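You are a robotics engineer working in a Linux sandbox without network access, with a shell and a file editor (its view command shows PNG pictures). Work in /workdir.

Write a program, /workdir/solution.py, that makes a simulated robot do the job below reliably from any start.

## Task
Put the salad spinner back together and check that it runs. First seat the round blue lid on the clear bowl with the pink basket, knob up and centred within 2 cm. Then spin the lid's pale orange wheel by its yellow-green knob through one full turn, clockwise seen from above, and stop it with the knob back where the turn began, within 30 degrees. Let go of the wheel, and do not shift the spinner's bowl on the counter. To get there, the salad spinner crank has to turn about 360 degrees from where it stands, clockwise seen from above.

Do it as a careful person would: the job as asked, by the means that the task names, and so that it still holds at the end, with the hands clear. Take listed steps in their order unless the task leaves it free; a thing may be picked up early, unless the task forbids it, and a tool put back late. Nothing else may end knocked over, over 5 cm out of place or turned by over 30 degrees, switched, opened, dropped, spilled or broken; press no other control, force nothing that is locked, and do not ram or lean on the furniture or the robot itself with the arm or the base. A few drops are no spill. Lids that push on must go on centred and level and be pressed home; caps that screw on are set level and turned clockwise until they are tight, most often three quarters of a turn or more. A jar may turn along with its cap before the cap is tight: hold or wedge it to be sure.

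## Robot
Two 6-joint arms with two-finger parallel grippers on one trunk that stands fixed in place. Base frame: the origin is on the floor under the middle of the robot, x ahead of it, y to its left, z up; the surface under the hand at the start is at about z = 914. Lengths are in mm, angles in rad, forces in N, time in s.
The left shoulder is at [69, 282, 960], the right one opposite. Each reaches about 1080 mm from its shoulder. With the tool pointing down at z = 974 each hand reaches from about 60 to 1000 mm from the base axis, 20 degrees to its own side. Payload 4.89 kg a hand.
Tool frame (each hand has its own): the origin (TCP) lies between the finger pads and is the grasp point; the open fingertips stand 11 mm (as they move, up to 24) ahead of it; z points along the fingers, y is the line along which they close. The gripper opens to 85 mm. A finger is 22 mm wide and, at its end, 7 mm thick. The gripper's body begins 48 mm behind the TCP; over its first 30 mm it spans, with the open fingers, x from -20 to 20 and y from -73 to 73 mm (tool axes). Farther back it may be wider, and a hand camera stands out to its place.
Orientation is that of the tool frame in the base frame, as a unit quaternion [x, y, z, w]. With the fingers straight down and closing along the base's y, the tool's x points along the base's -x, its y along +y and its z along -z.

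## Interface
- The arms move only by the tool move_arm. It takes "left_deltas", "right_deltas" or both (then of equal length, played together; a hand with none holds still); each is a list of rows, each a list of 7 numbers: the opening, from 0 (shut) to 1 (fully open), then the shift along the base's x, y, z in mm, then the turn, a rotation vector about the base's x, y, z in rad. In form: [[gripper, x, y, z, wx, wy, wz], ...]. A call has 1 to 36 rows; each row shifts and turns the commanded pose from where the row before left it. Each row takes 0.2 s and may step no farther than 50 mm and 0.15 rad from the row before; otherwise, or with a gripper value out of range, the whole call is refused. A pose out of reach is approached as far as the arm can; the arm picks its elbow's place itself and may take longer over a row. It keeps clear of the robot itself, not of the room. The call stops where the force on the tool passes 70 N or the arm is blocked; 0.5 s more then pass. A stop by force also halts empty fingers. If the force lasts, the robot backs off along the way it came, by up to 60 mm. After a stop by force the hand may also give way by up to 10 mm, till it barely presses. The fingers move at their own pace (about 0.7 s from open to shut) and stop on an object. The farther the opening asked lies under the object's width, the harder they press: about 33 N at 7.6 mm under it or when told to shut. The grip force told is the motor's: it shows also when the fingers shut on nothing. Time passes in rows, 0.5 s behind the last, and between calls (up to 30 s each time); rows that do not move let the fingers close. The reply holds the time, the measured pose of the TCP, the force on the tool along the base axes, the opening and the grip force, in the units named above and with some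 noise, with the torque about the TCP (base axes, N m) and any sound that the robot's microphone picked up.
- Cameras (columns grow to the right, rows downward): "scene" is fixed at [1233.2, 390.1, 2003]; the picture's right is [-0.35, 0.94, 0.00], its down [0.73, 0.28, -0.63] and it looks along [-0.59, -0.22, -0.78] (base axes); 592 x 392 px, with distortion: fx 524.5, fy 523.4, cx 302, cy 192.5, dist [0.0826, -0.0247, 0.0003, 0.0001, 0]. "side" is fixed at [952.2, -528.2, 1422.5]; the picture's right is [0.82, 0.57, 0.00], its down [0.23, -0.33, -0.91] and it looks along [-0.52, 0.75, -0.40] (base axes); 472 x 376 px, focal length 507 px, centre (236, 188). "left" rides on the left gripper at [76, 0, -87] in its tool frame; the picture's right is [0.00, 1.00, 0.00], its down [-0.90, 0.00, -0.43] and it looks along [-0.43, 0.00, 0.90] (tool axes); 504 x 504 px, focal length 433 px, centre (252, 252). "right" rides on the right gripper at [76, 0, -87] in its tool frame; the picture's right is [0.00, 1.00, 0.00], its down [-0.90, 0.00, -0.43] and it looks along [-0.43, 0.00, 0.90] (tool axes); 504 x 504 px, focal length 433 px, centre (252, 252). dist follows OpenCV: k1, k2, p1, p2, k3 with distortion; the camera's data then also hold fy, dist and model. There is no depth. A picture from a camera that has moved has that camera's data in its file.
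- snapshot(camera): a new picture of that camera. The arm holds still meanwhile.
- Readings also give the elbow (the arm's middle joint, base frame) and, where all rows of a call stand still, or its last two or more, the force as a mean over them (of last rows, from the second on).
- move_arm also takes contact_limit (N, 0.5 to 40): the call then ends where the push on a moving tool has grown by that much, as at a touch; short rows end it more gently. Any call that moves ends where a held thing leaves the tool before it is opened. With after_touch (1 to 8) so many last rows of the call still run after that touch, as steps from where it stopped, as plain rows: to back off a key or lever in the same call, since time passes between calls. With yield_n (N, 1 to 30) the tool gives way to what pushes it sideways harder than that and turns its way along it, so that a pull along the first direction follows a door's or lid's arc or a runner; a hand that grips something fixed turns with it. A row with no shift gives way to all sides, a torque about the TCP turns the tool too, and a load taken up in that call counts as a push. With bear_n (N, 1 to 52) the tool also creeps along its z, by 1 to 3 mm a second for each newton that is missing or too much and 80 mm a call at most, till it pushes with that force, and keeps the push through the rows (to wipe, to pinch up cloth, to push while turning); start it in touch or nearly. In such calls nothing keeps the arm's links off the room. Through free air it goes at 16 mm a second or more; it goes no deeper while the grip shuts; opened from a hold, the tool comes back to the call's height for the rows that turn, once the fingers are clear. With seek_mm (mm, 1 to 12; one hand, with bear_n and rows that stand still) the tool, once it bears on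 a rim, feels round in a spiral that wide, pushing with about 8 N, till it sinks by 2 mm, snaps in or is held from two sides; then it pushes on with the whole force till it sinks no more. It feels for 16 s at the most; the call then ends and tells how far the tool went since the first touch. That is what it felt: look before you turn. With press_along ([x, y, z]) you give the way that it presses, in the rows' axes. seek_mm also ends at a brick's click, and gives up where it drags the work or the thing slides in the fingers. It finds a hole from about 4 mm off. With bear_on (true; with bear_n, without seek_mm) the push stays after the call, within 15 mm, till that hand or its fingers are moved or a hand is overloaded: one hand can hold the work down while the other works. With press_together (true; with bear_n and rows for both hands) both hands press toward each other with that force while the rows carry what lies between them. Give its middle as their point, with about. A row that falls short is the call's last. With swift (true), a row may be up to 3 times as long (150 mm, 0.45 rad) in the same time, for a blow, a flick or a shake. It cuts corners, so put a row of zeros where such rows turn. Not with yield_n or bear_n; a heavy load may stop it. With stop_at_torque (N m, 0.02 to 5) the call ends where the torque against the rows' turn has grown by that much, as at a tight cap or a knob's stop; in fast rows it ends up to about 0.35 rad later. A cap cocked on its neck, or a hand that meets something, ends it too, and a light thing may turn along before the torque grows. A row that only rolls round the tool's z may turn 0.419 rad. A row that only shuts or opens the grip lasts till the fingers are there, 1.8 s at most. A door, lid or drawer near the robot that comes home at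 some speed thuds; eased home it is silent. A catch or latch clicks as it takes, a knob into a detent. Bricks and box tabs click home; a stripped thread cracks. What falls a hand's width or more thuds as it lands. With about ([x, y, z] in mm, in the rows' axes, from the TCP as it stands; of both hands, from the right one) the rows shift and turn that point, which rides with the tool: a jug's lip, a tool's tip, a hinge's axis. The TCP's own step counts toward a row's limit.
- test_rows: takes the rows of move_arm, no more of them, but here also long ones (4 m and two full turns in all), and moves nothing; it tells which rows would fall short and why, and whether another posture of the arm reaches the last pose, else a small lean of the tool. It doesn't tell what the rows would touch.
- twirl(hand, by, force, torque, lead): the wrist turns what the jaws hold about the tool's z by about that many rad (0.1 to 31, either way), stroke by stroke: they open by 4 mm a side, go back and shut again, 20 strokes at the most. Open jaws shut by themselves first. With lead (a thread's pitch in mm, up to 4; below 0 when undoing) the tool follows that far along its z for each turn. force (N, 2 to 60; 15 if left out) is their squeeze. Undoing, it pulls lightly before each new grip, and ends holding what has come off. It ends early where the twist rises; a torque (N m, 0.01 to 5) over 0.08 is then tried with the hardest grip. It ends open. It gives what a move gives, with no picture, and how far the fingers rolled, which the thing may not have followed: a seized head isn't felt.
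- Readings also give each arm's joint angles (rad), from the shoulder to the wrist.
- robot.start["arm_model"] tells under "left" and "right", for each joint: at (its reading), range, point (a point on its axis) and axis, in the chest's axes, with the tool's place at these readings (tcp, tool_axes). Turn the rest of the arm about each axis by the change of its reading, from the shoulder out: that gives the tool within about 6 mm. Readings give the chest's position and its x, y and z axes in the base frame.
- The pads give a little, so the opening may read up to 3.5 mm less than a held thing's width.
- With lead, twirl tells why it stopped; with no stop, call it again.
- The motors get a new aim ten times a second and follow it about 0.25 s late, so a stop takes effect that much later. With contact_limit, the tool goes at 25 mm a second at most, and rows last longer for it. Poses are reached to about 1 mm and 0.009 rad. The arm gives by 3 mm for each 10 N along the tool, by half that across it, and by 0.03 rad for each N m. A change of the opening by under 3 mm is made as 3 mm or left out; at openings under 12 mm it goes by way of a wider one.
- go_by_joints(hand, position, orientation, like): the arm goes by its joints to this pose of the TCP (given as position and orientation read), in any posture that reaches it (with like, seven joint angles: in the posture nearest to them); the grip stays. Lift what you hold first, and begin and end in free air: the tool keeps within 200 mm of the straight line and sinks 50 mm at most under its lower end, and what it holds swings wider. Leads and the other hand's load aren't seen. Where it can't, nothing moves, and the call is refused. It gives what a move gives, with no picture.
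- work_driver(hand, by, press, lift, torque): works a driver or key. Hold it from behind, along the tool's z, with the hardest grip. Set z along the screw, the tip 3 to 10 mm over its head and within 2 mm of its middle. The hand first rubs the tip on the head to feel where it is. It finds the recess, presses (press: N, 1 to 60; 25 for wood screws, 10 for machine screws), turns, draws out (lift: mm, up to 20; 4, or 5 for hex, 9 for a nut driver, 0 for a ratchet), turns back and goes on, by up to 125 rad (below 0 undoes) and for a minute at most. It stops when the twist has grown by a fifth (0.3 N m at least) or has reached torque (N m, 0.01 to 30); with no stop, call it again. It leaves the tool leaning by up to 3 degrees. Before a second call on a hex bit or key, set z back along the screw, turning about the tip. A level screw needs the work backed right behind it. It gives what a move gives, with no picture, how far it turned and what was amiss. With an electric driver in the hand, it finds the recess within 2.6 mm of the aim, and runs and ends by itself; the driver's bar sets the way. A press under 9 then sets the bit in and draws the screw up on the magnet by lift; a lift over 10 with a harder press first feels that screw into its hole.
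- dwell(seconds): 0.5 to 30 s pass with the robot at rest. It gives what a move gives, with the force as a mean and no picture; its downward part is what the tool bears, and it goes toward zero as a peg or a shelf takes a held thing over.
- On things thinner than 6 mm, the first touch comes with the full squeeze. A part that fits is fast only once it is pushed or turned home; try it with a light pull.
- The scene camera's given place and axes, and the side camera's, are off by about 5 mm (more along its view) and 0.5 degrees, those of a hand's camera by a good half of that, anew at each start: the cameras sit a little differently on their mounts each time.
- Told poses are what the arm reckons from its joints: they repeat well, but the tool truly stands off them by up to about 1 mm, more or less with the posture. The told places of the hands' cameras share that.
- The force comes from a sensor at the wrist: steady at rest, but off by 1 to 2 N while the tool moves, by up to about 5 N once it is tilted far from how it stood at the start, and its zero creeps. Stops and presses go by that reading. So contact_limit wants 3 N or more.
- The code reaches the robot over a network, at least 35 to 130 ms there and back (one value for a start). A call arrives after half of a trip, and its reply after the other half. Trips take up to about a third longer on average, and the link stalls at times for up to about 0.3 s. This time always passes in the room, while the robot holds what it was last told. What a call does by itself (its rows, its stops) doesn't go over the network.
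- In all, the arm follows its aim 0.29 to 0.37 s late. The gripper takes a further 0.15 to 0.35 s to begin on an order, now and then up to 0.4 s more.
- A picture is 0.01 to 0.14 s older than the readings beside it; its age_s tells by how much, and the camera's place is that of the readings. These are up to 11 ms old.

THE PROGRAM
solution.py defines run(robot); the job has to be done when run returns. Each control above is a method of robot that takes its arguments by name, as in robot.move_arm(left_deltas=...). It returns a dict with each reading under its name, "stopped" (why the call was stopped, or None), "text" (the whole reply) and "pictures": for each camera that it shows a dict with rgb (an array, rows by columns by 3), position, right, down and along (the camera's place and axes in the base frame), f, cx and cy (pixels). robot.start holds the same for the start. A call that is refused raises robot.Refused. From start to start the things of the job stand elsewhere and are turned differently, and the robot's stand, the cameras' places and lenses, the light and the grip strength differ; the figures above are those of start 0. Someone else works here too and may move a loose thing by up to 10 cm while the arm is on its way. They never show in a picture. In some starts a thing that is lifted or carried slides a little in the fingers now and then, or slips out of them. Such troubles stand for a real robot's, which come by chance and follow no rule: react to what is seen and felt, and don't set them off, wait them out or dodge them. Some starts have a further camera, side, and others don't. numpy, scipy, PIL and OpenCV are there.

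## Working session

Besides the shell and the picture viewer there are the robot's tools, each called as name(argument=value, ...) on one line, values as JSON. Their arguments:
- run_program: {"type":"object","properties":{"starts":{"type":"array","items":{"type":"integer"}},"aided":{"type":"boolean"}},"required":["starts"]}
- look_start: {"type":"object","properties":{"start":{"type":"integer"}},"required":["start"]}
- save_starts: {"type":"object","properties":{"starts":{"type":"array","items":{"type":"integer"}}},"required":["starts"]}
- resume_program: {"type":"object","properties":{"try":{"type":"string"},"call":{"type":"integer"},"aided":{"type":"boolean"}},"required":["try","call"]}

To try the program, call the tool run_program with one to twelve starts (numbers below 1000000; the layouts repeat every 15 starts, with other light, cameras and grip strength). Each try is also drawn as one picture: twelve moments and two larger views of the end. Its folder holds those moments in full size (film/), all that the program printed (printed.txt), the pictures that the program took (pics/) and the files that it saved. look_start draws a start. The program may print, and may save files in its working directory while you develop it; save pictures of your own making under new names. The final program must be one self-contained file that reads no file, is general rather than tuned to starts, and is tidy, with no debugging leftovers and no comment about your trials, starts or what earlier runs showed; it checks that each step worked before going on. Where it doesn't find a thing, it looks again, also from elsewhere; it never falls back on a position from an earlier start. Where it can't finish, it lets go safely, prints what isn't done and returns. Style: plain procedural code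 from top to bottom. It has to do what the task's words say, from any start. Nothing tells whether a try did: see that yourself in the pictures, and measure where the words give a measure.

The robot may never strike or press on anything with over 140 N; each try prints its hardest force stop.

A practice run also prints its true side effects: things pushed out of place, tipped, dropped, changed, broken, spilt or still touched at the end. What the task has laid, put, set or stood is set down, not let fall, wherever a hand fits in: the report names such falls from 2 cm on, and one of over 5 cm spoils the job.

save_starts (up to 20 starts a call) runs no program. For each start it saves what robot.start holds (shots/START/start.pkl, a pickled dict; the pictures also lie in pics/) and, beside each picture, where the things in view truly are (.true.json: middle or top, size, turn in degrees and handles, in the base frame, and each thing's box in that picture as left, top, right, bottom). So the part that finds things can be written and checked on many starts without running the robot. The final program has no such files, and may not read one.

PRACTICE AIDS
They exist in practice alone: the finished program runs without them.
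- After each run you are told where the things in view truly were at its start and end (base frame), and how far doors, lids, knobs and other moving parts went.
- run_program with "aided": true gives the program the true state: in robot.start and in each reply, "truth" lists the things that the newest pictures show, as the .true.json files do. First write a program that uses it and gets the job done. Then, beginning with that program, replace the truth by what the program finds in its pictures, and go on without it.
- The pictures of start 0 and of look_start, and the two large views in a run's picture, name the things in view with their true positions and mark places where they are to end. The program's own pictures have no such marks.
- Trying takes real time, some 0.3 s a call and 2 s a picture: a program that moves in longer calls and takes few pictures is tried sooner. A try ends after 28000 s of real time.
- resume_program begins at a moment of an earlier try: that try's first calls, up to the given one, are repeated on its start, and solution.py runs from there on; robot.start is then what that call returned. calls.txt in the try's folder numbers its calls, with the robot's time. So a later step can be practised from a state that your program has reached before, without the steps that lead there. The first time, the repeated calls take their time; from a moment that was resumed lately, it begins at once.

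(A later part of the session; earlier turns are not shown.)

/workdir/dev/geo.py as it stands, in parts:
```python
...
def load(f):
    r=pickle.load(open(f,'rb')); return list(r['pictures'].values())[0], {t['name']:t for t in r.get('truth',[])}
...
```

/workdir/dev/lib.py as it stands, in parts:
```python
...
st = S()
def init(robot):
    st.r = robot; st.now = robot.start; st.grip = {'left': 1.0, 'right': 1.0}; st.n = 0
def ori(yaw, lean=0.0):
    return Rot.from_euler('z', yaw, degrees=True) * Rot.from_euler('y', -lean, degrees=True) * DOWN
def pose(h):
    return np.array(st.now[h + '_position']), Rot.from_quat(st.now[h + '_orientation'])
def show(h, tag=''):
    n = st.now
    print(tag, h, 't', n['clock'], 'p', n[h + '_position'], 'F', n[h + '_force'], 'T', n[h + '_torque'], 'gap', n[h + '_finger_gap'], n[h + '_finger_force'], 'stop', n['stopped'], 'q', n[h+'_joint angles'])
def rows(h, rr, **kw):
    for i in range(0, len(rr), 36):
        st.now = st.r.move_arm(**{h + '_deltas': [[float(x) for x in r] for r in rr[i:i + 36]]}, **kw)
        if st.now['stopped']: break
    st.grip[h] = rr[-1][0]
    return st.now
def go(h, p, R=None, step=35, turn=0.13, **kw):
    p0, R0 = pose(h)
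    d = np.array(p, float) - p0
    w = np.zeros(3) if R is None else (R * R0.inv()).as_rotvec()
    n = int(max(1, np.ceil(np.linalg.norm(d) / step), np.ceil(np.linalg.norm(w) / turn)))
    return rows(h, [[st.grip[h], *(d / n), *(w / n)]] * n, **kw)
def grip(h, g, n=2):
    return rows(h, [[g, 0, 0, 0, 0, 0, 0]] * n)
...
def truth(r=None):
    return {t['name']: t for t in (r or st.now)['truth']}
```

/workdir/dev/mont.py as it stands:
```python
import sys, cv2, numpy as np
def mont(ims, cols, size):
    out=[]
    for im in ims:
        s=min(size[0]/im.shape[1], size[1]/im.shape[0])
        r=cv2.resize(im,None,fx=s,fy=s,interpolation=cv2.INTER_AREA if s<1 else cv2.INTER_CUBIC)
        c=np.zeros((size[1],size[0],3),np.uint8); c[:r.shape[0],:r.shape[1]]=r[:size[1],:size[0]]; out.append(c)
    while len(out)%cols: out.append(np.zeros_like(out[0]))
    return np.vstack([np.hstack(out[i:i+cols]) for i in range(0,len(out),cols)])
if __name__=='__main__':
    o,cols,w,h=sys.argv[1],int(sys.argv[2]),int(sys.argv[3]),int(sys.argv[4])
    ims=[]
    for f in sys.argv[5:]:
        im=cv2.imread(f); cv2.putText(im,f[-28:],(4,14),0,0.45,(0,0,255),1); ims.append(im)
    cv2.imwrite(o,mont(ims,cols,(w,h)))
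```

```bash
cd /workdir; tail -3 runs/003_start0/calls.txt; cat > dev/e6.py <<'E'
def tr(tag=''):
    t=truth(st.r.snapshot(camera='side')); l=t['salad spinner lid']; c=t['salad spinner crank']
    print(tag,'off',np.array(l['centre'])-t['salad spinner']['centre'], l['foot_top_z'], l['yaw'], c['axis'], c['now'], t['salad spinner']['centre'], t['salad spinner']['yaw'], t['salad spinner basket']['now'], 'F',st.now['left_force'],st.now['left_torque'])
    return t
def run(robot):
    init(robot); st.grip['left']=0.5
    st.now = robot.dwell(seconds=0.5)
    go('right',[450,-200,1220],ori(0))
    for stroke in range(2):
        c=tr()['salad spinner crank']; k=np.array(c['handles'][0]); pv=np.array(c['pivot'])
        th=np.degrees(np.arctan2(*(k-pv)[1::-1])); r=np.linalg.norm((k-pv)[:2])
        psi=th%180
        go('left',k+[0,0,60],ori(psi-90)); go('left',k+[0,0,60],ori(psi)); show('left')
        go('left',k+[0,0,12],ori(psi),step=10); tr('down')
        for seg in range(4):
            rr=[]
            for i in range(9):
                a=np.radians(th-seg*45-i*5); b=a-np.radians(5)
                rr.append([0.5,r*(np.cos(b)-np.cos(a)),r*(np.sin(b)-np.sin(a)),0,0,0,-np.radians(5)])
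            rows('left',rr); tr(seg)
        st.now=robot.dwell(seconds=1); tr('rest')
        p,_=pose('left'); go('left',p+[0,0,48]); tr('up')
E
cat dev/lib.py dev/e6.py > solution.py
```

```text
48 55.1 s move_arm
49 55.2 s snapshot
50 55.3 s snapshot
```

resume_program(try="003_start0", call=50, aided=true)

```text
start 0: the program ran to its end; ended at 104 s after 36 calls; force stops 0; side effects: none; picture: runs/007_start0/film.png
truly, at the start (base frame, mm): salad spinner lid middle [596.0, -49.0, 931.0], turned 121.0 degrees; salad spinner middle [582.0, 284.0, 978.0], turned -81.0 degrees; salad spinner crank middle [590.0, -55.0, 956.0], turned to 0.0 degrees (shut 0.0, open 360.0); salad spinner basket middle [582.0, 284.0, 969.0], turned to -0.0 degrees (shut 0.0, open 360.0); gallon jar lid middle [722.0, -462.0, 1158.0], turned 0.0 degrees
truly, at the end (base frame, mm): salad spinner lid middle [582.0, 284.0, 1057.0], turned 120.0 degrees; salad spinner middle [582.0, 284.0, 978.0], turned -80.0 degrees; salad spinner crank middle [575.0, 276.0, 1082.0], turned to 346.8 degrees (shut 0.0, open 360.0); salad spinner basket middle [582.0, 284.0, 969.0], turned to 0.1 degrees (shut 0.0, open 360.0); gallon jar lid middle [722.0, -462.0, 1158.0], turned 0.0 degrees; oil drawer middle [626.0, 225.0, 768.0], slid to 0.0 (shut 0.0, open 292.0); crumpled cling film middle [878.0, 415.0, 939.0], turned 10.0 degrees; gallon jar middle [722.0, -462.0, 1039.0], turned 0.0 degrees
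truly, parts that move: salad spinner crank turns from 0 (shut) to 360 (open) degrees: 0 at the start, -0.9 to 346.8 on the way, 346.8 at the end; salad spinner basket turns from 0 (shut) to 360 (open) degrees: -0 at the start, -0 to 0.1 on the way, 0.1 at the end; oil drawer slides from 0 (shut) to 292 (open) mm: 0 at the start, 0 to 0 on the way, 0 at the end
.1 [582.0, 284.0, 978.0] -80.0 -0.0 F [0.0, 0.6, -0.7] [-0.12, -0.01, 0.0]
 left t 66.2 p [561.5, 301.2, 1156.3] F [-0.1, 0.2, -0.5] T [-0.03, -0.05, 0.0] gap 42.9 0.0 stop None q [-0.03, 0.014, 0.0, 1.522, 1.534, 1.571, 2.066]
down off [ 0.  0. 79.] [1038.0, 1075.0] 121.0 [0.01, 0.01, -1.0] -0.1 [582.0, 284.0, 978.0] -80.0 -0.0 F [-0.9, 0.2, 0.1] [-0.03, -0.13, 0.01]
0 off [-1.  0. 79.] [1038.0, 1075.0] 121.0 [0.01, 0.01, -1.0] 36.9 [583.0, 284.0, 978.0] -80.0 -0.0 F [-1.3, 0.2, -0.3] [-0.04, -0.16, 0.0]
1 off [-1.  0. 79.] [1038.0, 1075.0] 121.0 [0.01, 0.01, -1.0] 82.0 [583.0, 284.0, 978.0] -80.0 -0.0 F [-1.1, 0.9, -0.1] [-0.08, -0.14, -0.02]
2 off [ 0.  0. 79.] [1038.0, 1075.0] 120.0 [0.01, 0.01, -1.0] 126.6 [582.0, 284.0, 978.0] -80.0 -0.0 F [-0.1, 1.0, -0.5] [-0.15, -0.01, -0.01]
3 off [ 0.  0. 79.] [1038.0, 1075.0] 120.0 [0.01, 0.01, -1.0] 172.7 [582.0, 284.0, 978.0] -80.0 0.0 F [0.0, 0.7, -0.6] [-0.09, -0.04, 0.0]
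rest off [ 0.  0. 79.] [1038.0, 1075.0] 120.0 [0.01, 0.01, -1.0] 172.7 [582.0, 284.0, 978.0] -80.0 0.0 F [-0.2, 0.5, -0.7] [-0.07, -0.04, 0.0]
up off [ 0.  0. 79.] [1038.0, 1075.0] 120.0 [0.01, 0.01, -1.0] 172.8 [582.0, 284.0, 978.0] -80.0 0.0 F [-0.6, 0.4, -0.8] [-0.06, -0.09, 0.0]
 off [ 0.  0. 79.] [1038.0, 1075.0] 120.0 [0.01, 0.01, -1.0] 172.8 [582.0, 284.0, 978.0] -80.0 0.0 F [-0.6, 0.4, -0.8] [-0.06, -0.09, 0.0]
 left t 88.8 p [604.2, 239.1, 1155.8] F [-0.3, 0.4, -0.1] T [-0.05, -0.05, 0.0] gap 42.9 0.1 stop None q [0.084, 0.155, 0.0, 1.368, 1.524, 1.567, 2.306]
down off [ 0.  0. 79.] [1038.0, 1075.0] 120.0 [0.01, 0.01, -1.0] 172.8 [582.0, 284.0, 978.0] -80.0 0.0 F [-1.4, 0.1, 0.3] [-0.02, -0.2, 0.0]
0 off [ 0.  0. 79.] [1038.0, 1075.0] 120.0 [0.01, 0.01, -1.0] 210.4 [582.0, 284.0, 978.0] -80.0 0.1 F [-0.3, -0.6, -0.6] [0.06, -0.09, 0.0]
1 off [ 0.  0. 79.] [1038.0, 1075.0] 120.0 [0.01, 0.01, -1.0] 256.0 [582.0, 284.0, 978.0] -80.0 0.1 F [-0.3, -0.7, -0.3] [0.05, -0.06, 0.0]
2 off [ 0.  0. 79.] [1038.0, 1075.0] 120.0 [0.01, 0.01, -1.0] 301.6 [582.0, 284.0, 978.0] -80.0 0.1 F [-1.0, -0.6, -0.2] [0.04, -0.16, 0.0]
3 off [ 0.  0. 79.] [1038.0, 1075.0] 120.0 [0.01, 0.01, -1.0] 346.5 [582.0, 284.0, 978.0] -80.0 0.1 F [-1.1, -0.6, -0.2] [0.04, -0.14, -0.02]
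rest off [ 0.  0. 79.] [1038.0, 1075.0] 120.0 [0.01, 0.01, -1.0] 346.5 [582.0, 284.0, 978.0] -80.0 0.1 F [-0.9, -0.5, -0.1] [0.05, -0.15, 0.0]
up off [ 0.  0. 79.] [1038.0, 1075.0] 120.0 [0.01, 0.01, -1.0] 346.8 [582.0, 284.0, 978.0] -80.0 0.1 F [-0.8, 0.3, -0.7] [-0.07, -0.11, -0.02]
```

```bash
cd /workdir; cat > dev/a1.py <<'E'
BASE={'left':np.array([60,420.]),'right':np.array([60,-420.])}
def stretch(h,p):
    d=np.linalg.norm(np.array(p[:2])-BASE[h]); return np.hypot(np.sqrt(d*d-134**2)-100,p[2]+242-960)
last={}
def tr(tag='',h='left'):
    t=truth(st.r.snapshot(camera='scene'))
    for k in t: last[k]=t[k]
    l=last['salad spinner lid']; c=last['salad spinner crank']; b=last['salad spinner']
    p,_=pose(h)
    print(f"{tag:7s} t{st.now['clock']:.0f} lid",l['centre'],l['yaw'],'tilt',l['tilt'],'crank',c['now'],'k-tcp',np.round(np.array(c['handles'][0])-p),'bowl',b['centre'][:2],'gap',st.now[h+'_finger_gap'],'' if 'salad spinner lid' in t else 'STALE', (st.now['stopped'] or '')[:90], [v for k,v in st.now.items() if 'sound' in k or 'heard' in k] or '')
    return np.array(l['centre']),np.array(c['handles'][0]),np.array(c['pivot']),np.array(b['centre'])
def yaw_of(h):
    x=pose(h)[1].apply([-1,0,0]); return np.degrees(np.arctan2(x[1],x[0]))
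def pick(h):
    for k in range(4):
        L,K,P,B=tr('look',h)
        psi=(np.degrees(np.arctan2(*(K-L)[1::-1]))+180)%180-90
        if np.linalg.norm(pose(h)[0]-K-[0,0,50])<3: break
        if k==0:
            q=np.array([K[0],K[1],1100.]); 
            go(h,q,ori(psi))
            tr('over',h)
        go(h,K+[0,0,50],ori(psi))
    grip(h,0.6)
    go(h,K+[0,0,10],ori(psi),step=10); tr('down',h)
    grip(h,0); tr('shut',h)
    go(h,K+[0,0,25],step=5); tr('lift',h)
def put(h):
    p,_=pose(h); go(h,p-[0,0,40],step=2,contact_limit=4); tr('touch',h)
    grip(h,0.55); p,_=pose(h); go(h,p+[0,0,45]); tr('off',h)
def held(h): return st.now[h+'_finger_gap']>25
def run(robot):
    init(robot)
    for t in robot.start['truth']: last[t['name']]=t
    go('left',[450,300,1200],ori(0)); go('right',[400,-380,1220],ori(0))
    for attempt in range(4):
        L,K,P,B=tr('start')
        if L[2]>1000: break
        if stretch('left',K+[0,0,130])>805:
            pick('right'); L,K,P,B=tr('',"right")
            goal=np.array([max(L[0]-60,min(L[0],640)),B[1]-265]); p,_=pose('right')
            go('right',[*(p[:2]+goal-L[:2]),p[2]],step=20); tr('carry','right')
            put('right'); p,_=pose('right'); go('right',[p[0]-60,p[1]-60,1200]); go('right',[400,-380,1220],ori(0))
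        pick('left'); L,K,P,B=tr()
        p,_=pose('left'); off=p-L
        u=(L-B)[:2]; u/=np.linalg.norm(u)
        if held('left'): go('left',[*(B[:2]+u*255+off[:2]),p[2]],step=20); tr('beside')
        if held('left'): go('left',[*(B[:2]+u*255+off[:2]),1126],step=20); L,K,P,B=tr('raised')
        if held('left'): off=pose('left')[0]-L; go('left',[*(B[:2]+off[:2]),1075+off[2]],step=20); L,K,P,B=tr('above')
        if held('left'): off=pose('left')[0]-L; go('left',[*(B[:2]+off[:2]),1075+off[2]],step=20); put('left')
        else: grip('left',1); p,_=pose('left'); go('left',[p[0],p[1],1140]); tr('LOST')
    for stroke in range(2):
        L,k,pv,B=tr('crank')
        th=np.degrees(np.arctan2(*(k-pv)[1::-1])); r=np.linalg.norm((k-pv)[:2])
        psi=th%180-(180 if th%180>165 else 0)
        y0=yaw_of('left'); grip('left',0.5)
        go('left',k+[0,0,45],ori((psi+y0)/2)); go('left',k+[0,0,45],ori(psi))
        go('left',k+[0,0,12],ori(psi),step=10)
        rr=[]; d=np.radians(187/36)
        for i in range(36):
            a=np.radians(th)-i*d; b=a-d
            rr.append([0.5,r*(np.cos(b)-np.cos(a)),r*(np.sin(b)-np.sin(a)),0,0,0,-np.radians(4.5)])
        rows('left',rr)
        p,_=pose('left'); go('left',p+[0,0,35])
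    tr('end')
E
cat dev/lib.py dev/a1.py > solution.py
```

```text
(no output)
```

run_program(starts=[1,3,9,13], aided=true)

```text
start 1: the program ran to its end; ended at 87 s after 68 calls; force stops 0; side effects: none; picture: runs/008_start1/film.png
truly, at the start (base frame, mm): salad spinner lid middle [618.0, -191.0, 931.0], turned -97.0 degrees; salad spinner middle [577.0, 227.0, 978.0], turned 69.0 degrees; salad spinner crank middle [626.0, -189.0, 956.0], turned to 0.0 degrees (shut 0.0, open 360.0); salad spinner basket middle [577.0, 227.0, 969.0], turned to -0.0 degrees (shut 0.0, open 360.0); gallon jar lid middle [722.0, -512.0, 1158.0], turned 0.0 degrees; gallon jar middle [722.0, -512.0, 1039.0], turned 0.0 degrees; oil drawer middle [626.0, 175.0, 768.0], slid to 0.0 (shut 0.0, open 292.0)
truly, at the end (base frame, mm): salad spinner lid middle [577.0, 227.0, 1057.0], turned -97.0 degrees; salad spinner middle [577.0, 227.0, 978.0], turned 68.0 degrees; salad spinner crank middle [586.0, 229.0, 1082.0], turned to 354.6 degrees (shut 0.0, open 360.0); salad spinner basket middle [577.0, 227.0, 969.0], turned to -0.2 degrees (shut 0.0, open 360.0); gallon jar lid middle [722.0, -512.0, 1158.0], turned 0.0 degrees; oil drawer middle [626.0, 175.0, 768.0], slid to 0.0 (shut 0.0, open 292.0); crumpled cling film middle [878.0, 365.0, 939.0], turned 10.0 degrees; gallon jar middle [722.0, -512.0, 1039.0], turned 0.0 degrees
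truly, parts that move: salad spinner crank turns from 0 (shut) to 360 (open) degrees: 0 at the start, -1.1 to 354.6 on the way, 354.6 at the end; salad spinner basket turns from 0 (shut) to 360 (open) degrees: -0 at the start, -0.3 to -0 on the way, -0.2 at the end; oil drawer slides from 0 (shut) to 292 (open) mm: 0 at the start, 0 to 0 on the way, 0 at the end; utensil top drawer slides from 0 (shut) to 292 (open) mm: 0 at the start, 0 to 0 on the way, 0 at the end
 -38.0, 946.0] -97.0 tilt 0 crank -0.2 k-tcp [ 1.  0. -9.] bowl [577.0, 227.0] gap 33.1   
touch   t21 lid [619.0, -38.0, 931.0] -96.0 tilt 0 crank 0.1 k-tcp [ 0. -0. -9.] bowl [577.0, 227.0] gap 33.1  stopped in row 11 (right hand): the force on the tool changed by as much as was asked; the 
off     t24 lid [619.0, -38.0, 931.0] -96.0 tilt 0 crank 0.2 k-tcp [  1.   0. -54.] bowl [577.0, 227.0] gap 46.8   
look    t28 lid [619.0, -38.0, 931.0] -96.0 tilt 0 crank 0.2 k-tcp [ 174. -365. -230.] bowl [577.0, 227.0] gap 85.2   
over    t32 lid [619.0, -38.0, 931.0] -96.0 tilt 0 crank 0.2 k-tcp [   0.    0. -129.] bowl [577.0, 227.0] gap 85.2   
look    t33 lid [653.0, -82.0, 931.0] -96.0 tilt 0 crank 0.2 k-tcp [ 33. -44. -50.] bowl [577.0, 227.0] gap 85.2   
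look    t34 lid [654.0, -83.0, 931.0] -96.0 tilt 0 crank 0.2 k-tcp [  1.  -2. -49.] bowl [577.0, 227.0] gap 85.2   
down    t37 lid [654.0, -83.0, 931.0] -96.0 tilt 0 crank 0.2 k-tcp [  0.   0. -10.] bowl [577.0, 227.0] gap 51.1   
shut    t39 lid [654.0, -84.0, 931.0] -96.0 tilt 0 crank -0.6 k-tcp [  0.   0. -10.] bowl [577.0, 227.0] gap 33.1   
lift    t40 lid [655.0, -84.0, 945.0] -96.0 tilt 0 crank -0.8 k-tcp [  1.  -0. -10.] bowl [577.0, 227.0] gap 33.1   
        t40 lid [655.0, -84.0, 945.0] -96.0 tilt 0 crank -0.8 k-tcp [  1.  -0. -10.] bowl [577.0, 227.0] gap 33.1   
beside  t42 lid [639.0, -20.0, 945.0] -96.0 tilt 0 crank -0.8 k-tcp [  0.  -0. -10.] bowl [577.0, 227.0] gap 33.1   
raised  t44 lid [639.0, -20.0, 1077.0] -96.0 tilt 0 crank -0.8 k-tcp [  1.  -0. -10.] bowl [577.0, 227.0] gap 33.1   
above   t47 lid [577.0, 227.0, 1075.0] -96.0 tilt 0 crank -0.8 k-tcp [  0.   0. -10.] bowl [577.0, 227.0] gap 33.1   
touch   t51 lid [577.0, 227.0, 1057.0] -97.0 tilt 0 crank -1.0 k-tcp [  1.  -0. -10.] bowl [577.0, 227.0] gap 33.1  stopped in row 11 (left hand): the force on the tool changed by as much as was asked; the  
off     t54 lid [577.0, 227.0, 1057.0] -97.0 tilt 0 crank -1.1 k-tcp [  2.  -0. -54.] bowl [577.0, 227.0] gap 46.8   
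start   t54 lid [577.0, 227.0, 1057.0] -97.0 tilt 0 crank -1.1 k-tcp [  2.  -0. -54.] bowl [577.0, 227.0] gap 46.8   
crank   t54 lid [577.0, 227.0, 1057.0] -97.0 tilt 0 crank -1.1 k-tcp [  2.  -0. -54.] bowl [577.0, 227.0] gap 46.8   
crank   t70 lid [577.0, 227.0, 1057.0] -97.0 tilt 0 crank 176.7 k-tcp [ -4.   1. -46.] bowl [577.0, 227.0] gap 42.7   
end     t87 lid [577.0, 227.0, 1057.0] -97.0 tilt 0 crank 354.6 k-tcp [  6.  -1. -47.] bowl [577.0, 227.0] gap 42.7

start 3: the program ran to its end; ended at 83 s after 66 calls; force stops 0; side effects: none; picture: runs/008_start3/film.png
truly, at the start (base frame, mm): salad spinner lid middle [688.0, -137.0, 931.0], turned -167.0 degrees; salad spinner middle [777.0, 142.0, 978.0], turned 1.0 degrees; salad spinner crank middle [692.0, -144.0, 956.0], turned to 0.0 degrees (shut 0.0, open 360.0)
truly, at the end (base frame, mm): salad spinner lid middle [777.0, 142.0, 1057.0], turned -165.0 degrees; salad spinner middle [777.0, 142.0, 978.0], turned 1.0 degrees; salad spinner crank middle [782.0, 133.0, 1083.0], turned to 349.4 degrees (shut 0.0, open 360.0); salad spinner basket middle [777.0, 142.0, 969.0], turned to 0.2 degrees (shut 0.0, open 360.0); crumpled cling film middle [978.0, 315.0, 939.0], turned 10.0 degrees; oil drawer middle [726.0, 125.0, 768.0], slid to 0.0 (shut 0.0, open 292.0); dip tub lid middle [1107.0, 65.0, 970.0], turned 170.0 degrees; clear tray lid middle [1015.0, -85.0, 923.0], turned -22.0 degrees; dip tub middle [1107.0, 65.0, 940.0], turned 170.0 degrees
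truly, parts that move: salad spinner crank turns from 0 (shut) to 360 (open) degrees: 0 at the start, -0.2 to 349.4 on the way, 349.4 at the end; salad spinner basket turns from 0 (shut) to 360 (open) degrees: -0 at the start, -0 to 0.2 on the way, 0.2 at the end; oil drawer slides from 0 (shut) to 292 (open) mm: 0 at the start, 0 to 0 on the way, 0 at the end; utensil top drawer slides from 0 (shut) to 292 (open) mm: 0 at the start, 0 to 0 on the way, 0 at the end
tilt 0 crank 0.3 k-tcp [ 0.  0. -9.] bowl [777.0, 142.0] gap 33.2   
carry   t16 lid [643.0, -128.0, 931.0] -167.0 tilt 0 crank 0.4 k-tcp [  3.  -4. -24.] bowl [777.0, 142.0] gap 33.5   
touch   t17 lid [643.0, -129.0, 931.0] -167.0 tilt 0 crank 0.6 k-tcp [  3.  -4. -24.] bowl [777.0, 142.0] gap 33.5  stopped in row 3 (right hand): the force on the tool changed by as much as was asked; the  
off     t20 lid [643.0, -129.0, 931.0] -167.0 tilt 0 crank 0.7 k-tcp [  3.  -4. -70.] bowl [777.0, 142.0] gap 46.8   
look    t24 lid [643.0, -129.0, 931.0] -167.0 tilt 0 crank 0.7 k-tcp [ 169. -442. -230.] bowl [777.0, 142.0] gap 85.2   
over    t28 lid [643.0, -129.0, 931.0] -167.0 tilt 0 crank 0.7 k-tcp [   0.    0. -131.] bowl [777.0, 142.0] gap 85.2   
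look    t29 lid [643.0, -129.0, 931.0] -167.0 tilt 0 crank 0.7 k-tcp [  0.  -0. -49.] bowl [777.0, 142.0] gap 85.2   
down    t33 lid [643.0, -129.0, 931.0] -167.0 tilt 0 crank 0.7 k-tcp [ -0.  -0. -10.] bowl [777.0, 142.0] gap 51.1   
shut    t34 lid [643.0, -129.0, 931.0] -167.0 tilt 0 crank 0.5 k-tcp [-0. -0. -9.] bowl [777.0, 142.0] gap 33.2   
lift    t36 lid [642.0, -129.0, 946.0] -167.0 tilt 0 crank 0.6 k-tcp [  0.  -0. -10.] bowl [777.0, 142.0] gap 33.2   
        t36 lid [642.0, -129.0, 946.0] -167.0 tilt 0 crank 0.6 k-tcp [  0.  -0. -10.] bowl [777.0, 142.0] gap 33.2   
beside  t37 lid [663.0, -84.0, 945.0] -163.0 tilt 0 crank -0.2 k-tcp [ -0.   0. -12.] bowl [777.0, 142.0] gap 32.8   
raised  t40 lid [663.0, -84.0, 1075.0] -163.0 tilt 0 crank -0.2 k-tcp [ -0.  -0. -12.] bowl [777.0, 142.0] gap 32.8   
above   t43 lid [777.0, 142.0, 1074.0] -163.0 tilt 0 crank -0.1 k-tcp [  0.   0. -11.] bowl [777.0, 142.0] gap 32.8   
touch   t47 lid [779.0, 141.0, 1058.0] -163.0 tilt 2 crank 0.1 k-tcp [ -0.  -1. -11.] bowl [777.0, 142.0] gap 32.8  stopped in row 12 (left hand): the force on the tool changed by as much as was asked; the  
off     t50 lid [779.0, 141.0, 1057.0] -163.0 tilt 2 crank 0.1 k-tcp [  0.  -2. -56.] bowl [777.0, 142.0] gap 47.2   
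start   t50 lid [779.0, 141.0, 1057.0] -163.0 tilt 2 crank 0.1 k-tcp [  0.  -2. -56.] bowl [777.0, 142.0] gap 47.2   
crank   t50 lid [779.0, 141.0, 1057.0] -163.0 tilt 2 crank 0.1 k-tcp [  0.  -2. -56.] bowl [777.0, 142.0] gap 47.2   
crank   t65 lid [780.0, 140.0, 1058.0] -164.0 tilt 2 crank 178.8 k-tcp [  1.   4. -34.] bowl [777.0, 142.0] gap 43.2   
end     t83 lid [777.0, 142.0, 1057.0] -165.0 tilt 1 crank 349.4 k-tcp [ -1.  -8. -48.] bowl [777.0, 142.0] gap 43.2

start 9: the program ran to its end; ended at 89 s after 66 calls; force stops 0; side effects: none; picture: runs/008_start9/film.png
truly, at the start (base frame, mm): salad spinner lid middle [672.0, -273.0, 931.0], turned -86.0 degrees; salad spinner middle [673.0, 213.0, 978.0], turned 172.0 degrees; salad spinner crank middle [680.0, -270.0, 956.0], turned to 0.0 degrees (shut 0.0, open 360.0); salad spinner basket middle [673.0, 213.0, 969.0], turned to -0.0 degrees (shut 0.0, open 360.0); gallon jar lid middle [822.0, -562.0, 1158.0], turned 0.0 degrees
truly, at the end (base frame, mm): salad spinner lid middle [673.0, 213.0, 1057.0], turned -81.0 degrees; salad spinner middle [673.0, 213.0, 978.0], turned 172.0 degrees; salad spinner crank middle [681.0, 217.0, 1082.0], turned to 357.9 degrees (shut 0.0, open 360.0); salad spinner basket middle [673.0, 213.0, 969.0], turned to 0.1 degrees (shut 0.0, open 360.0); oil drawer middle [726.0, 125.0, 768.0], slid to 0.0 (shut 0.0, open 292.0); crumpled cling film middle [978.0, 315.0, 939.0], turned 10.0 degrees
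truly, parts that move: salad spinner crank turns from 0 (shut) to 360 (open) degrees: 0 at the start, -1.2 to 357.9 on the way, 357.9 at the end; salad spinner basket turns from 0 (shut) to 360 (open) degrees: -0 at the start, -0 to 0.1 on the way, 0.1 at the end; utensil top drawer slides from 0 (shut) to 292 (open) mm: 0 at the start, 0 to 0 on the way, 0 at the end; oil drawer slides from 0 (shut) to 292 (open) mm: 0 at the start, 0 to 0 on the way, 0 at the end
4 lid [672.0, -273.0, 946.0] -85.0 tilt 0 crank 1.1 k-tcp [  0.   0. -10.] bowl [673.0, 213.0] gap 33.2   
carry   t18 lid [640.0, -52.0, 946.0] -85.0 tilt 0 crank 1.3 k-tcp [  0.  -0. -10.] bowl [673.0, 213.0] gap 33.2   
touch   t20 lid [641.0, -53.0, 931.0] -85.0 tilt 0 crank 1.0 k-tcp [  0.  -0. -10.] bowl [673.0, 213.0] gap 33.2  stopped in row 10 (right hand): the force on the tool changed by as much as was asked; the 
off     t23 lid [641.0, -53.0, 931.0] -85.0 tilt 0 crank 1.1 k-tcp [  1.  -0. -55.] bowl [673.0, 213.0] gap 46.7   
look    t28 lid [641.0, -53.0, 931.0] -85.0 tilt 0 crank 1.1 k-tcp [ 200. -378. -231.] bowl [673.0, 213.0] gap 85.3   
over    t32 lid [641.0, -53.0, 931.0] -85.0 tilt 0 crank 1.1 k-tcp [   0.   -0. -130.] bowl [673.0, 213.0] gap 85.3   
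look    t34 lid [641.0, -53.0, 931.0] -85.0 tilt 0 crank 1.1 k-tcp [ -0.   0. -50.] bowl [673.0, 213.0] gap 85.3   
down    t38 lid [641.0, -53.0, 931.0] -85.0 tilt 0 crank 1.1 k-tcp [  0.   0. -10.] bowl [673.0, 213.0] gap 51.3   
shut    t40 lid [641.0, -53.0, 931.0] -85.0 tilt 0 crank 0.2 k-tcp [ 1. -1. -9.] bowl [673.0, 213.0] gap 33.2   
lift    t41 lid [640.0, -53.0, 946.0] -86.0 tilt 0 crank 0.1 k-tcp [  0.   0. -10.] bowl [673.0, 213.0] gap 33.2   
        t41 lid [640.0, -53.0, 946.0] -86.0 tilt 0 crank 0.1 k-tcp [  0.   0. -10.] bowl [673.0, 213.0] gap 33.2   
beside  t43 lid [642.0, -40.0, 946.0] -86.0 tilt 0 crank 0.1 k-tcp [ 1. -0. -9.] bowl [673.0, 213.0] gap 33.2   
raised  t45 lid [640.0, -41.0, 1078.0] -81.0 tilt 1 crank -1.1 k-tcp [ 1.  0. -9.] bowl [673.0, 213.0] gap 32.7   
above   t48 lid [673.0, 213.0, 1075.0] -81.0 tilt 0 crank -1.0 k-tcp [ 1.  0. -8.] bowl [673.0, 213.0] gap 32.7   
touch   t52 lid [673.0, 212.0, 1058.0] -81.0 tilt 1 crank -1.1 k-tcp [ 2.  1. -8.] bowl [673.0, 213.0] gap 32.7  stopped in row 11 (left hand): the force on the tool changed by as much as was asked; the  
off     t55 lid [673.0, 212.0, 1057.0] -81.0 tilt 1 crank -1.2 k-tcp [  2.   0. -54.] bowl [673.0, 213.0] gap 46.7   
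start   t55 lid [673.0, 212.0, 1057.0] -81.0 tilt 1 crank -1.2 k-tcp [  2.   0. -54.] bowl [673.0, 213.0] gap 46.7   
crank   t55 lid [673.0, 212.0, 1057.0] -81.0 tilt 1 crank -1.2 k-tcp [  2.   0. -54.] bowl [673.0, 213.0] gap 46.7   
crank   t71 lid [673.0, 213.0, 1057.0] -81.0 tilt 1 crank 178.3 k-tcp [ -4.  -0. -48.] bowl [673.0, 213.0] gap 42.9   
end     t89 lid [673.0, 213.0, 1057.0] -81.0 tilt 1 crank 357.9 k-tcp [  5.   2. -47.] bowl [673.0, 213.0] gap 42.9

start 13: the program ran to its end; ended at 86 s after 66 calls; force stops 0; side effects: none; picture: runs/008_start13/film.png
truly, at the start (base frame, mm): salad spinner lid middle [758.0, -154.0, 931.0], turned -112.0 degrees; salad spinner middle [737.0, 180.0, 978.0], turned -143.0 degrees; salad spinner crank middle [766.0, -155.0, 956.0], turned to 0.0 degrees (shut 0.0, open 360.0)
truly, at the end (base frame, mm): salad spinner lid middle [737.0, 180.0, 1056.0], turned -101.0 degrees; salad spinner middle [737.0, 180.0, 978.0], turned -143.0 degrees; salad spinner crank middle [745.0, 181.0, 1081.0], turned to 364.8 degrees (shut 0.0, open 360.0); salad spinner basket middle [737.0, 180.0, 969.0], turned to 0.2 degrees (shut 0.0, open 360.0); oil drawer middle [726.0, 175.0, 768.0], slid to 0.0 (shut 0.0, open 292.0); crumpled cling film middle [978.0, 365.0, 939.0], turned 10.0 degrees; clear tray lid middle [1015.0, -35.0, 923.0], turned -22.0 degrees; dip tub lid middle [1107.0, 115.0, 970.0], turned 170.0 degrees; dip tub middle [1107.0, 115.0, 940.0], turned 170.0 degrees
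truly, parts that move: salad spinner crank turns from 0 (shut) to 360 (open) degrees: 0 at the start, -2.2 to 364.8 on the way, 364.8 at the end; salad spinner basket turns from 0 (shut) to 360 (open) degrees: -0 at the start, -0 to 0.2 on the way, 0.2 at the end; utensil top drawer slides from 0 (shut) to 292 (open) mm: 0 at the start, 0 to 0 on the way, 0 at the end; oil drawer slides from 0 (shut) to 292 (open) mm: 0 at the start, 0 to 0 on the way, 0 at the end
0, 931.0] -114.0 tilt 0 crank -2.0 k-tcp [  1.   1. -24.] bowl [737.0, 180.0] gap 33.6   
carry   t17 lid [702.0, -88.0, 931.0] -101.0 tilt 0 crank 11.2 k-tcp [  1.   1. -24.] bowl [737.0, 180.0] gap 33.6   
touch   t19 lid [701.0, -87.0, 931.0] -101.0 tilt 0 crank 11.3 k-tcp [  1.   1. -24.] bowl [737.0, 180.0] gap 33.6  stopped in row 3 (right hand): the force on the tool changed by as much as was asked; the  
off     t22 lid [701.0, -88.0, 931.0] -101.0 tilt 0 crank 11.3 k-tcp [  1.   1. -70.] bowl [737.0, 180.0] gap 46.4   
look    t26 lid [701.0, -88.0, 931.0] -101.0 tilt 0 crank 11.3 k-tcp [ 247. -412. -230.] bowl [737.0, 180.0] gap 85.2   
over    t30 lid [701.0, -88.0, 931.0] -101.0 tilt 0 crank 11.3 k-tcp [   0.   -1. -130.] bowl [737.0, 180.0] gap 85.2   
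look    t31 lid [701.0, -88.0, 931.0] -101.0 tilt 0 crank 11.3 k-tcp [ -0.  -0. -50.] bowl [737.0, 180.0] gap 85.2   
down    t35 lid [701.0, -88.0, 931.0] -101.0 tilt 0 crank 11.3 k-tcp [  0.  -0. -10.] bowl [737.0, 180.0] gap 51.2   
shut    t36 lid [701.0, -87.0, 931.0] -103.0 tilt 0 crank 9.4 k-tcp [ 0. -1. -9.] bowl [737.0, 180.0] gap 33.2   
lift    t38 lid [701.0, -88.0, 945.0] -104.0 tilt 0 crank 8.2 k-tcp [-0. -0. -9.] bowl [737.0, 180.0] gap 33.2   
        t38 lid [701.0, -88.0, 945.0] -104.0 tilt 0 crank 8.2 k-tcp [-0. -0. -9.] bowl [737.0, 180.0] gap 33.2   
beside  t39 lid [703.0, -72.0, 946.0] -104.0 tilt 0 crank 8.2 k-tcp [  0.  -1. -10.] bowl [737.0, 180.0] gap 33.2   
raised  t41 lid [703.0, -72.0, 1076.0] -101.0 tilt 0 crank 7.7 k-tcp [ 1. -1. -8.] bowl [737.0, 180.0] gap 32.8   
above   t45 lid [738.0, 180.0, 1076.0] -101.0 tilt 0 crank 7.7 k-tcp [ 1. -0. -8.] bowl [737.0, 180.0] gap 32.8   
touch   t49 lid [737.0, 180.0, 1056.0] -101.0 tilt 0 crank 7.8 k-tcp [ 2. -1. -9.] bowl [737.0, 180.0] gap 32.8  stopped in row 12 (left hand): the force on the tool changed by as much as was asked; the  
off     t52 lid [737.0, 180.0, 1056.0] -101.0 tilt 0 crank 7.9 k-tcp [  2.  -0. -53.] bowl [737.0, 180.0] gap 46.8   
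start   t52 lid [737.0, 180.0, 1056.0] -101.0 tilt 0 crank 7.9 k-tcp [  2.  -0. -53.] bowl [737.0, 180.0] gap 46.8   
crank   t52 lid [737.0, 180.0, 1056.0] -101.0 tilt 0 crank 7.9 k-tcp [  2.  -0. -53.] bowl [737.0, 180.0] gap 46.8   
crank   t68 lid [737.0, 180.0, 1056.0] -101.0 tilt 0 crank 185.9 k-tcp [ -5.   4. -47.] bowl [737.0, 180.0] gap 42.8   
end     t86 lid [737.0, 180.0, 1056.0] -101.0 tilt 0 crank 364.8 k-tcp [  5.  -3. -46.] bowl [737.0, 180.0] gap 42.8
```

```bash
cd /workdir; for s in 3 13; do sed -n 4,9p runs/008_start$s/printed.txt | cut -c1-130; done; sed -n 2,7p runs/008_start1/printed.txt | cut -c1-130
```

```text
look    t8 lid [688.0, -137.0, 931.0] -167.0 tilt 0 crank 0.0 k-tcp [  0.   0. -50.] bowl [777.0, 142.0] gap 85.2   
down    t11 lid [688.0, -137.0, 931.0] -167.0 tilt 0 crank 0.0 k-tcp [ -0.   0. -10.] bowl [777.0, 142.0] gap 51.1   
shut    t13 lid [689.0, -137.0, 931.0] -167.0 tilt 0 crank 0.3 k-tcp [-0.  1. -9.] bowl [777.0, 142.0] gap 33.2   
lift    t14 lid [688.0, -136.0, 946.0] -167.0 tilt 0 crank 0.3 k-tcp [ 0.  0. -9.] bowl [777.0, 142.0] gap 33.2   
        t14 lid [689.0, -136.0, 946.0] -167.0 tilt 0 crank 0.3 k-tcp [ 0.  0. -9.] bowl [777.0, 142.0] gap 33.2   
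carry   t16 lid [643.0, -128.0, 931.0] -167.0 tilt 0 crank 0.4 k-tcp [  3.  -4. -24.] bowl [777.0, 142.0] gap 33.5   
look    t9 lid [758.0, -154.0, 931.0] -112.0 tilt 0 crank 0.0 k-tcp [ -1.   0. -50.] bowl [737.0, 180.0] gap 85.2   
down    t12 lid [758.0, -154.0, 931.0] -112.0 tilt 0 crank 0.0 k-tcp [  1.  -0. -10.] bowl [737.0, 180.0] gap 51.2   
shut    t14 lid [758.0, -153.0, 931.0] -114.0 tilt 0 crank -1.3 k-tcp [  1.   1. -10.] bowl [737.0, 180.0] gap 33.2   
lift    t15 lid [759.0, -153.0, 931.0] -114.0 tilt 0 crank -2.2 k-tcp [  1.   1. -24.] bowl [737.0, 180.0] gap 33.6   
        t15 lid [759.0, -153.0, 931.0] -114.0 tilt 0 crank -2.0 k-tcp [  1.   1. -24.] bowl [737.0, 180.0] gap 33.6   
carry   t17 lid [702.0, -88.0, 931.0] -101.0 tilt 0 crank 11.2 k-tcp [  1.   1. -24.] bowl [737.0, 180.0] gap 33.6   
look    t3 lid [618.0, -191.0, 931.0] -97.0 tilt 0 crank 0.0 k-tcp [ 223.  162. -250.] bowl [577.0, 227.0] gap 85.2   
over    t7 lid [618.0, -191.0, 931.0] -97.0 tilt 0 crank 0.0 k-tcp [   0.    1. -131.] bowl [577.0, 227.0] gap 85.2   
look    t8 lid [618.0, -191.0, 931.0] -97.0 tilt 0 crank 0.0 k-tcp [  0.  -0. -50.] bowl [577.0, 227.0] gap 85.2   
down    t13 lid [618.0, -191.0, 931.0] -97.0 tilt 0 crank 0.0 k-tcp [ 1.  0. -9.] bowl [577.0, 227.0] gap 51.1   
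shut    t14 lid [618.0, -191.0, 931.0] -97.0 tilt 0 crank -0.1 k-tcp [ 1.  0. -8.] bowl [577.0, 227.0] gap 33.1   
lift    t16 lid [618.0, -191.0, 947.0] -97.0 tilt 0 crank -0.3 k-tcp [ 1. -0. -9.] bowl [577.0, 227.0] gap 33.1   
```

save_starts(starts=[20,21,22,23,24,25,26,27,28,29,30,31,32,33,34,35,36,37,38,39])

```text
shots/20: start.pkl, pics/000_scene.true.json, pics/000_right.true.json, pics/000_left.true.json, pics/000_side.true.json
shots/21: start.pkl, pics/000_scene.true.json, pics/000_right.true.json, pics/000_left.true.json, pics/000_side.true.json
shots/22: start.pkl, pics/000_scene.true.json, pics/000_right.true.json, pics/000_left.true.json, pics/000_side.true.json
shots/23: start.pkl, pics/000_scene.true.json, pics/000_right.true.json, pics/000_left.true.json, pics/000_side.true.json
shots/24: start.pkl, pics/000_scene.true.json, pics/000_right.true.json, pics/000_left.true.json, pics/000_side.true.json
shots/25: start.pkl, pics/000_scene.true.json, pics/000_right.true.json, pics/000_left.true.json, pics/000_side.true.json
shots/26: start.pkl, pics/000_scene.true.json, pics/000_right.true.json, pics/000_left.true.json, pics/000_side.true.json
shots/27: start.pkl, pics/000_scene.true.json, pics/000_right.true.json, pics/000_left.true.json, pics/000_side.true.json
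shots/28: start.pkl, pics/000_scene.true.json, pics/000_right.true.json, pics/000_left.true.json, pics/000_side.true.json
shots/29: start.pkl, pics/000_scene.true.json, pics/000_right.true.json, pics/000_left.true.json, pics/000_side.true.json
shots/30: start.pkl, pics/000_scene.true.json, pics/000_right.true.json, pics/000_left.true.json, pics/000_side.true.json
shots/31: start.pkl, pics/000_scene.true.json, pics/000_right.true.json, pics/000_left.true.json, pics/000_side.true.json
shots/32: start.pkl, pics/000_scene.true.json, pics/000_right.true.json, pics/000_left.true.json, pics/000_side.true.json
shots/33: start.pkl, pics/000_scene.true.json, pics/000_right.true.json, pics/000_left.true.json, pics/000_side.true.json
shots/34: start.pkl, pics/000_scene.true.json, pics/000_right.true.json, pics/000_left.true.json, pics/000_side.true.json
shots/35: start.pkl, pics/000_scene.true.json, pics/000_right.true.json, pics/000_left.true.json, pics/000_side.true.json
shots/36: start.pkl, pics/000_scene.true.json, pics/000_right.true.json, pics/000_left.true.json, pics/000_side.true.json
shots/37: start.pkl, pics/000_scene.true.json, pics/000_right.true.json, pics/000_left.true.json, pics/000_side.true.json
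shots/38: start.pkl, pics/000_scene.true.json, pics/000_right.true.json, pics/000_left.true.json, pics/000_side.true.json
shots/39: start.pkl, pics/000_scene.true.json, pics/000_right.true.json, pics/000_left.true.json, pics/000_side.true.json
```

save_starts(starts=[40,41,42,43,44,45,46,47,48,49,50,51,52,53,54,55,56,57,58,59])

```text
shots/40: start.pkl, pics/000_scene.true.json, pics/000_right.true.json, pics/000_left.true.json, pics/000_side.true.json
shots/41: start.pkl, pics/000_scene.true.json, pics/000_right.true.json, pics/000_left.true.json, pics/000_side.true.json
shots/42: start.pkl, pics/000_scene.true.json, pics/000_right.true.json, pics/000_left.true.json, pics/000_side.true.json
shots/43: start.pkl, pics/000_scene.true.json, pics/000_right.true.json, pics/000_left.true.json, pics/000_side.true.json
shots/44: start.pkl, pics/000_scene.true.json, pics/000_right.true.json, pics/000_left.true.json, pics/000_side.true.json
shots/45: start.pkl, pics/000_scene.true.json, pics/000_right.true.json, pics/000_left.true.json, pics/000_side.true.json
shots/46: start.pkl, pics/000_scene.true.json, pics/000_right.true.json, pics/000_left.true.json, pics/000_side.true.json
shots/47: start.pkl, pics/000_scene.true.json, pics/000_right.true.json, pics/000_left.true.json, pics/000_side.true.json
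shots/48: start.pkl, pics/000_scene.true.json, pics/000_right.true.json, pics/000_left.true.json, pics/000_side.true.json
shots/49: start.pkl, pics/000_scene.true.json, pics/000_right.true.json, pics/000_left.true.json, pics/000_side.true.json
shots/50: start.pkl, pics/000_scene.true.json, pics/000_right.true.json, pics/000_left.true.json, pics/000_side.true.json
shots/51: start.pkl, pics/000_scene.true.json, pics/000_right.true.json, pics/000_left.true.json, pics/000_side.true.json
shots/52: start.pkl, pics/000_scene.true.json, pics/000_right.true.json, pics/000_left.true.json, pics/000_side.true.json
shots/53: start.pkl, pics/000_scene.true.json, pics/000_right.true.json, pics/000_left.true.json, pics/000_side.true.json
shots/54: start.pkl, pics/000_scene.true.json, pics/000_right.true.json, pics/000_left.true.json, pics/000_side.true.json
shots/55: start.pkl, pics/000_scene.true.json, pics/000_right.true.json, pics/000_left.true.json, pics/000_side.true.json
shots/56: start.pkl, pics/000_scene.true.json, pics/000_right.true.json, pics/000_left.true.json, pics/000_side.true.json
shots/57: start.pkl, pics/000_scene.true.json, pics/000_right.true.json, pics/000_left.true.json, pics/000_side.true.json
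shots/58: start.pkl, pics/000_scene.true.json, pics/000_right.true.json, pics/000_left.true.json, pics/000_side.true.json
shots/59: start.pkl, pics/000_scene.true.json, pics/000_right.true.json, pics/000_left.true.json, pics/000_side.true.json
```

save_starts(starts=[60,61,62,63,64,65,66,67,68,69,70,71,72,73,74,75,76,77,78,79])

```text
shots/60: start.pkl, pics/000_scene.true.json, pics/000_right.true.json, pics/000_left.true.json, pics/000_side.true.json
shots/61: start.pkl, pics/000_scene.true.json, pics/000_right.true.json, pics/000_left.true.json, pics/000_side.true.json
shots/62: start.pkl, pics/000_scene.true.json, pics/000_right.true.json, pics/000_left.true.json, pics/000_side.true.json
shots/63: start.pkl, pics/000_scene.true.json, pics/000_right.true.json, pics/000_left.true.json, pics/000_side.true.json
shots/64: start.pkl, pics/000_scene.true.json, pics/000_right.true.json, pics/000_left.true.json, pics/000_side.true.json
shots/65: start.pkl, pics/000_scene.true.json, pics/000_right.true.json, pics/000_left.true.json, pics/000_side.true.json
shots/66: start.pkl, pics/000_scene.true.json, pics/000_right.true.json, pics/000_left.true.json, pics/000_side.true.json
shots/67: start.pkl, pics/000_scene.true.json, pics/000_right.true.json, pics/000_left.true.json, pics/000_side.true.json
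shots/68: start.pkl, pics/000_scene.true.json, pics/000_right.true.json, pics/000_left.true.json, pics/000_side.true.json
shots/69: start.pkl, pics/000_scene.true.json, pics/000_right.true.json, pics/000_left.true.json, pics/000_side.true.json
shots/70: start.pkl, pics/000_scene.true.json, pics/000_right.true.json, pics/000_left.true.json, pics/000_side.true.json
shots/71: start.pkl, pics/000_scene.true.json, pics/000_right.true.json, pics/000_left.true.json, pics/000_side.true.json
shots/72: start.pkl, pics/000_scene.true.json, pics/000_right.true.json, pics/000_left.true.json, pics/000_side.true.json
shots/73: start.pkl, pics/000_scene.true.json, pics/000_right.true.json, pics/000_left.true.json, pics/000_side.true.json
shots/74: start.pkl, pics/000_scene.true.json, pics/000_right.true.json, pics/000_left.true.json, pics/000_side.true.json
shots/75: start.pkl, pics/000_scene.true.json, pics/000_right.true.json, pics/000_left.true.json, pics/000_side.true.json
shots/76: start.pkl, pics/000_scene.true.json, pics/000_right.true.json, pics/000_left.true.json, pics/000_side.true.json
shots/77: start.pkl, pics/000_scene.true.json, pics/000_right.true.json, pics/000_left.true.json, pics/000_side.true.json
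shots/78: start.pkl, pics/000_scene.true.json, pics/000_right.true.json, pics/000_left.true.json, pics/000_side.true.json
shots/79: start.pkl, pics/000_scene.true.json, pics/000_right.true.json, pics/000_left.true.json, pics/000_side.true.json
```

```bash
cd /workdir/dev; cat > s1.py <<'E'
import pickle, numpy as np, cv2
from mont import mont
R=[]
for i in range(80):
    s=pickle.load(open(f'../shots/{i}/start.pkl','rb'))
    for c,p in s['pictures'].items():
        im=p['rgb']; 
        reg=im[260:500,130:380] if c in('left','right') else im
        R.append((c,i,np.percentile(reg.reshape(-1,3),75,axis=0),(im.min(2)>250).mean(),im))
print('no side:',[i for i in range(80) if not any(r[0]=='side' and r[1]==i for r in R)])
H=[r for r in R if r[0] in('left','right')]
H.sort(key=lambda r:r[2].mean()); sel=H[:3]+H[-5:]
H.sort(key=lambda r:r[2][0]/r[2][2]); sel+=H[:2]+H[-2:]
S=[r for r in R if r[0]=='scene']; S.sort(key=lambda r:r[2].mean()); sel+=S[:2]+S[-4:]
ims=[]
for r in sel:
    im=r[4][...,::-1].copy(); cv2.putText(im,f'{r[0]} {r[1]}',(5,25),0,.8,(0,0,255),2); ims.append(im)
cv2.imwrite('m.png',mont(ims,6,(300,300)))
E
python3 s1.py
```

```text
no side: []
```

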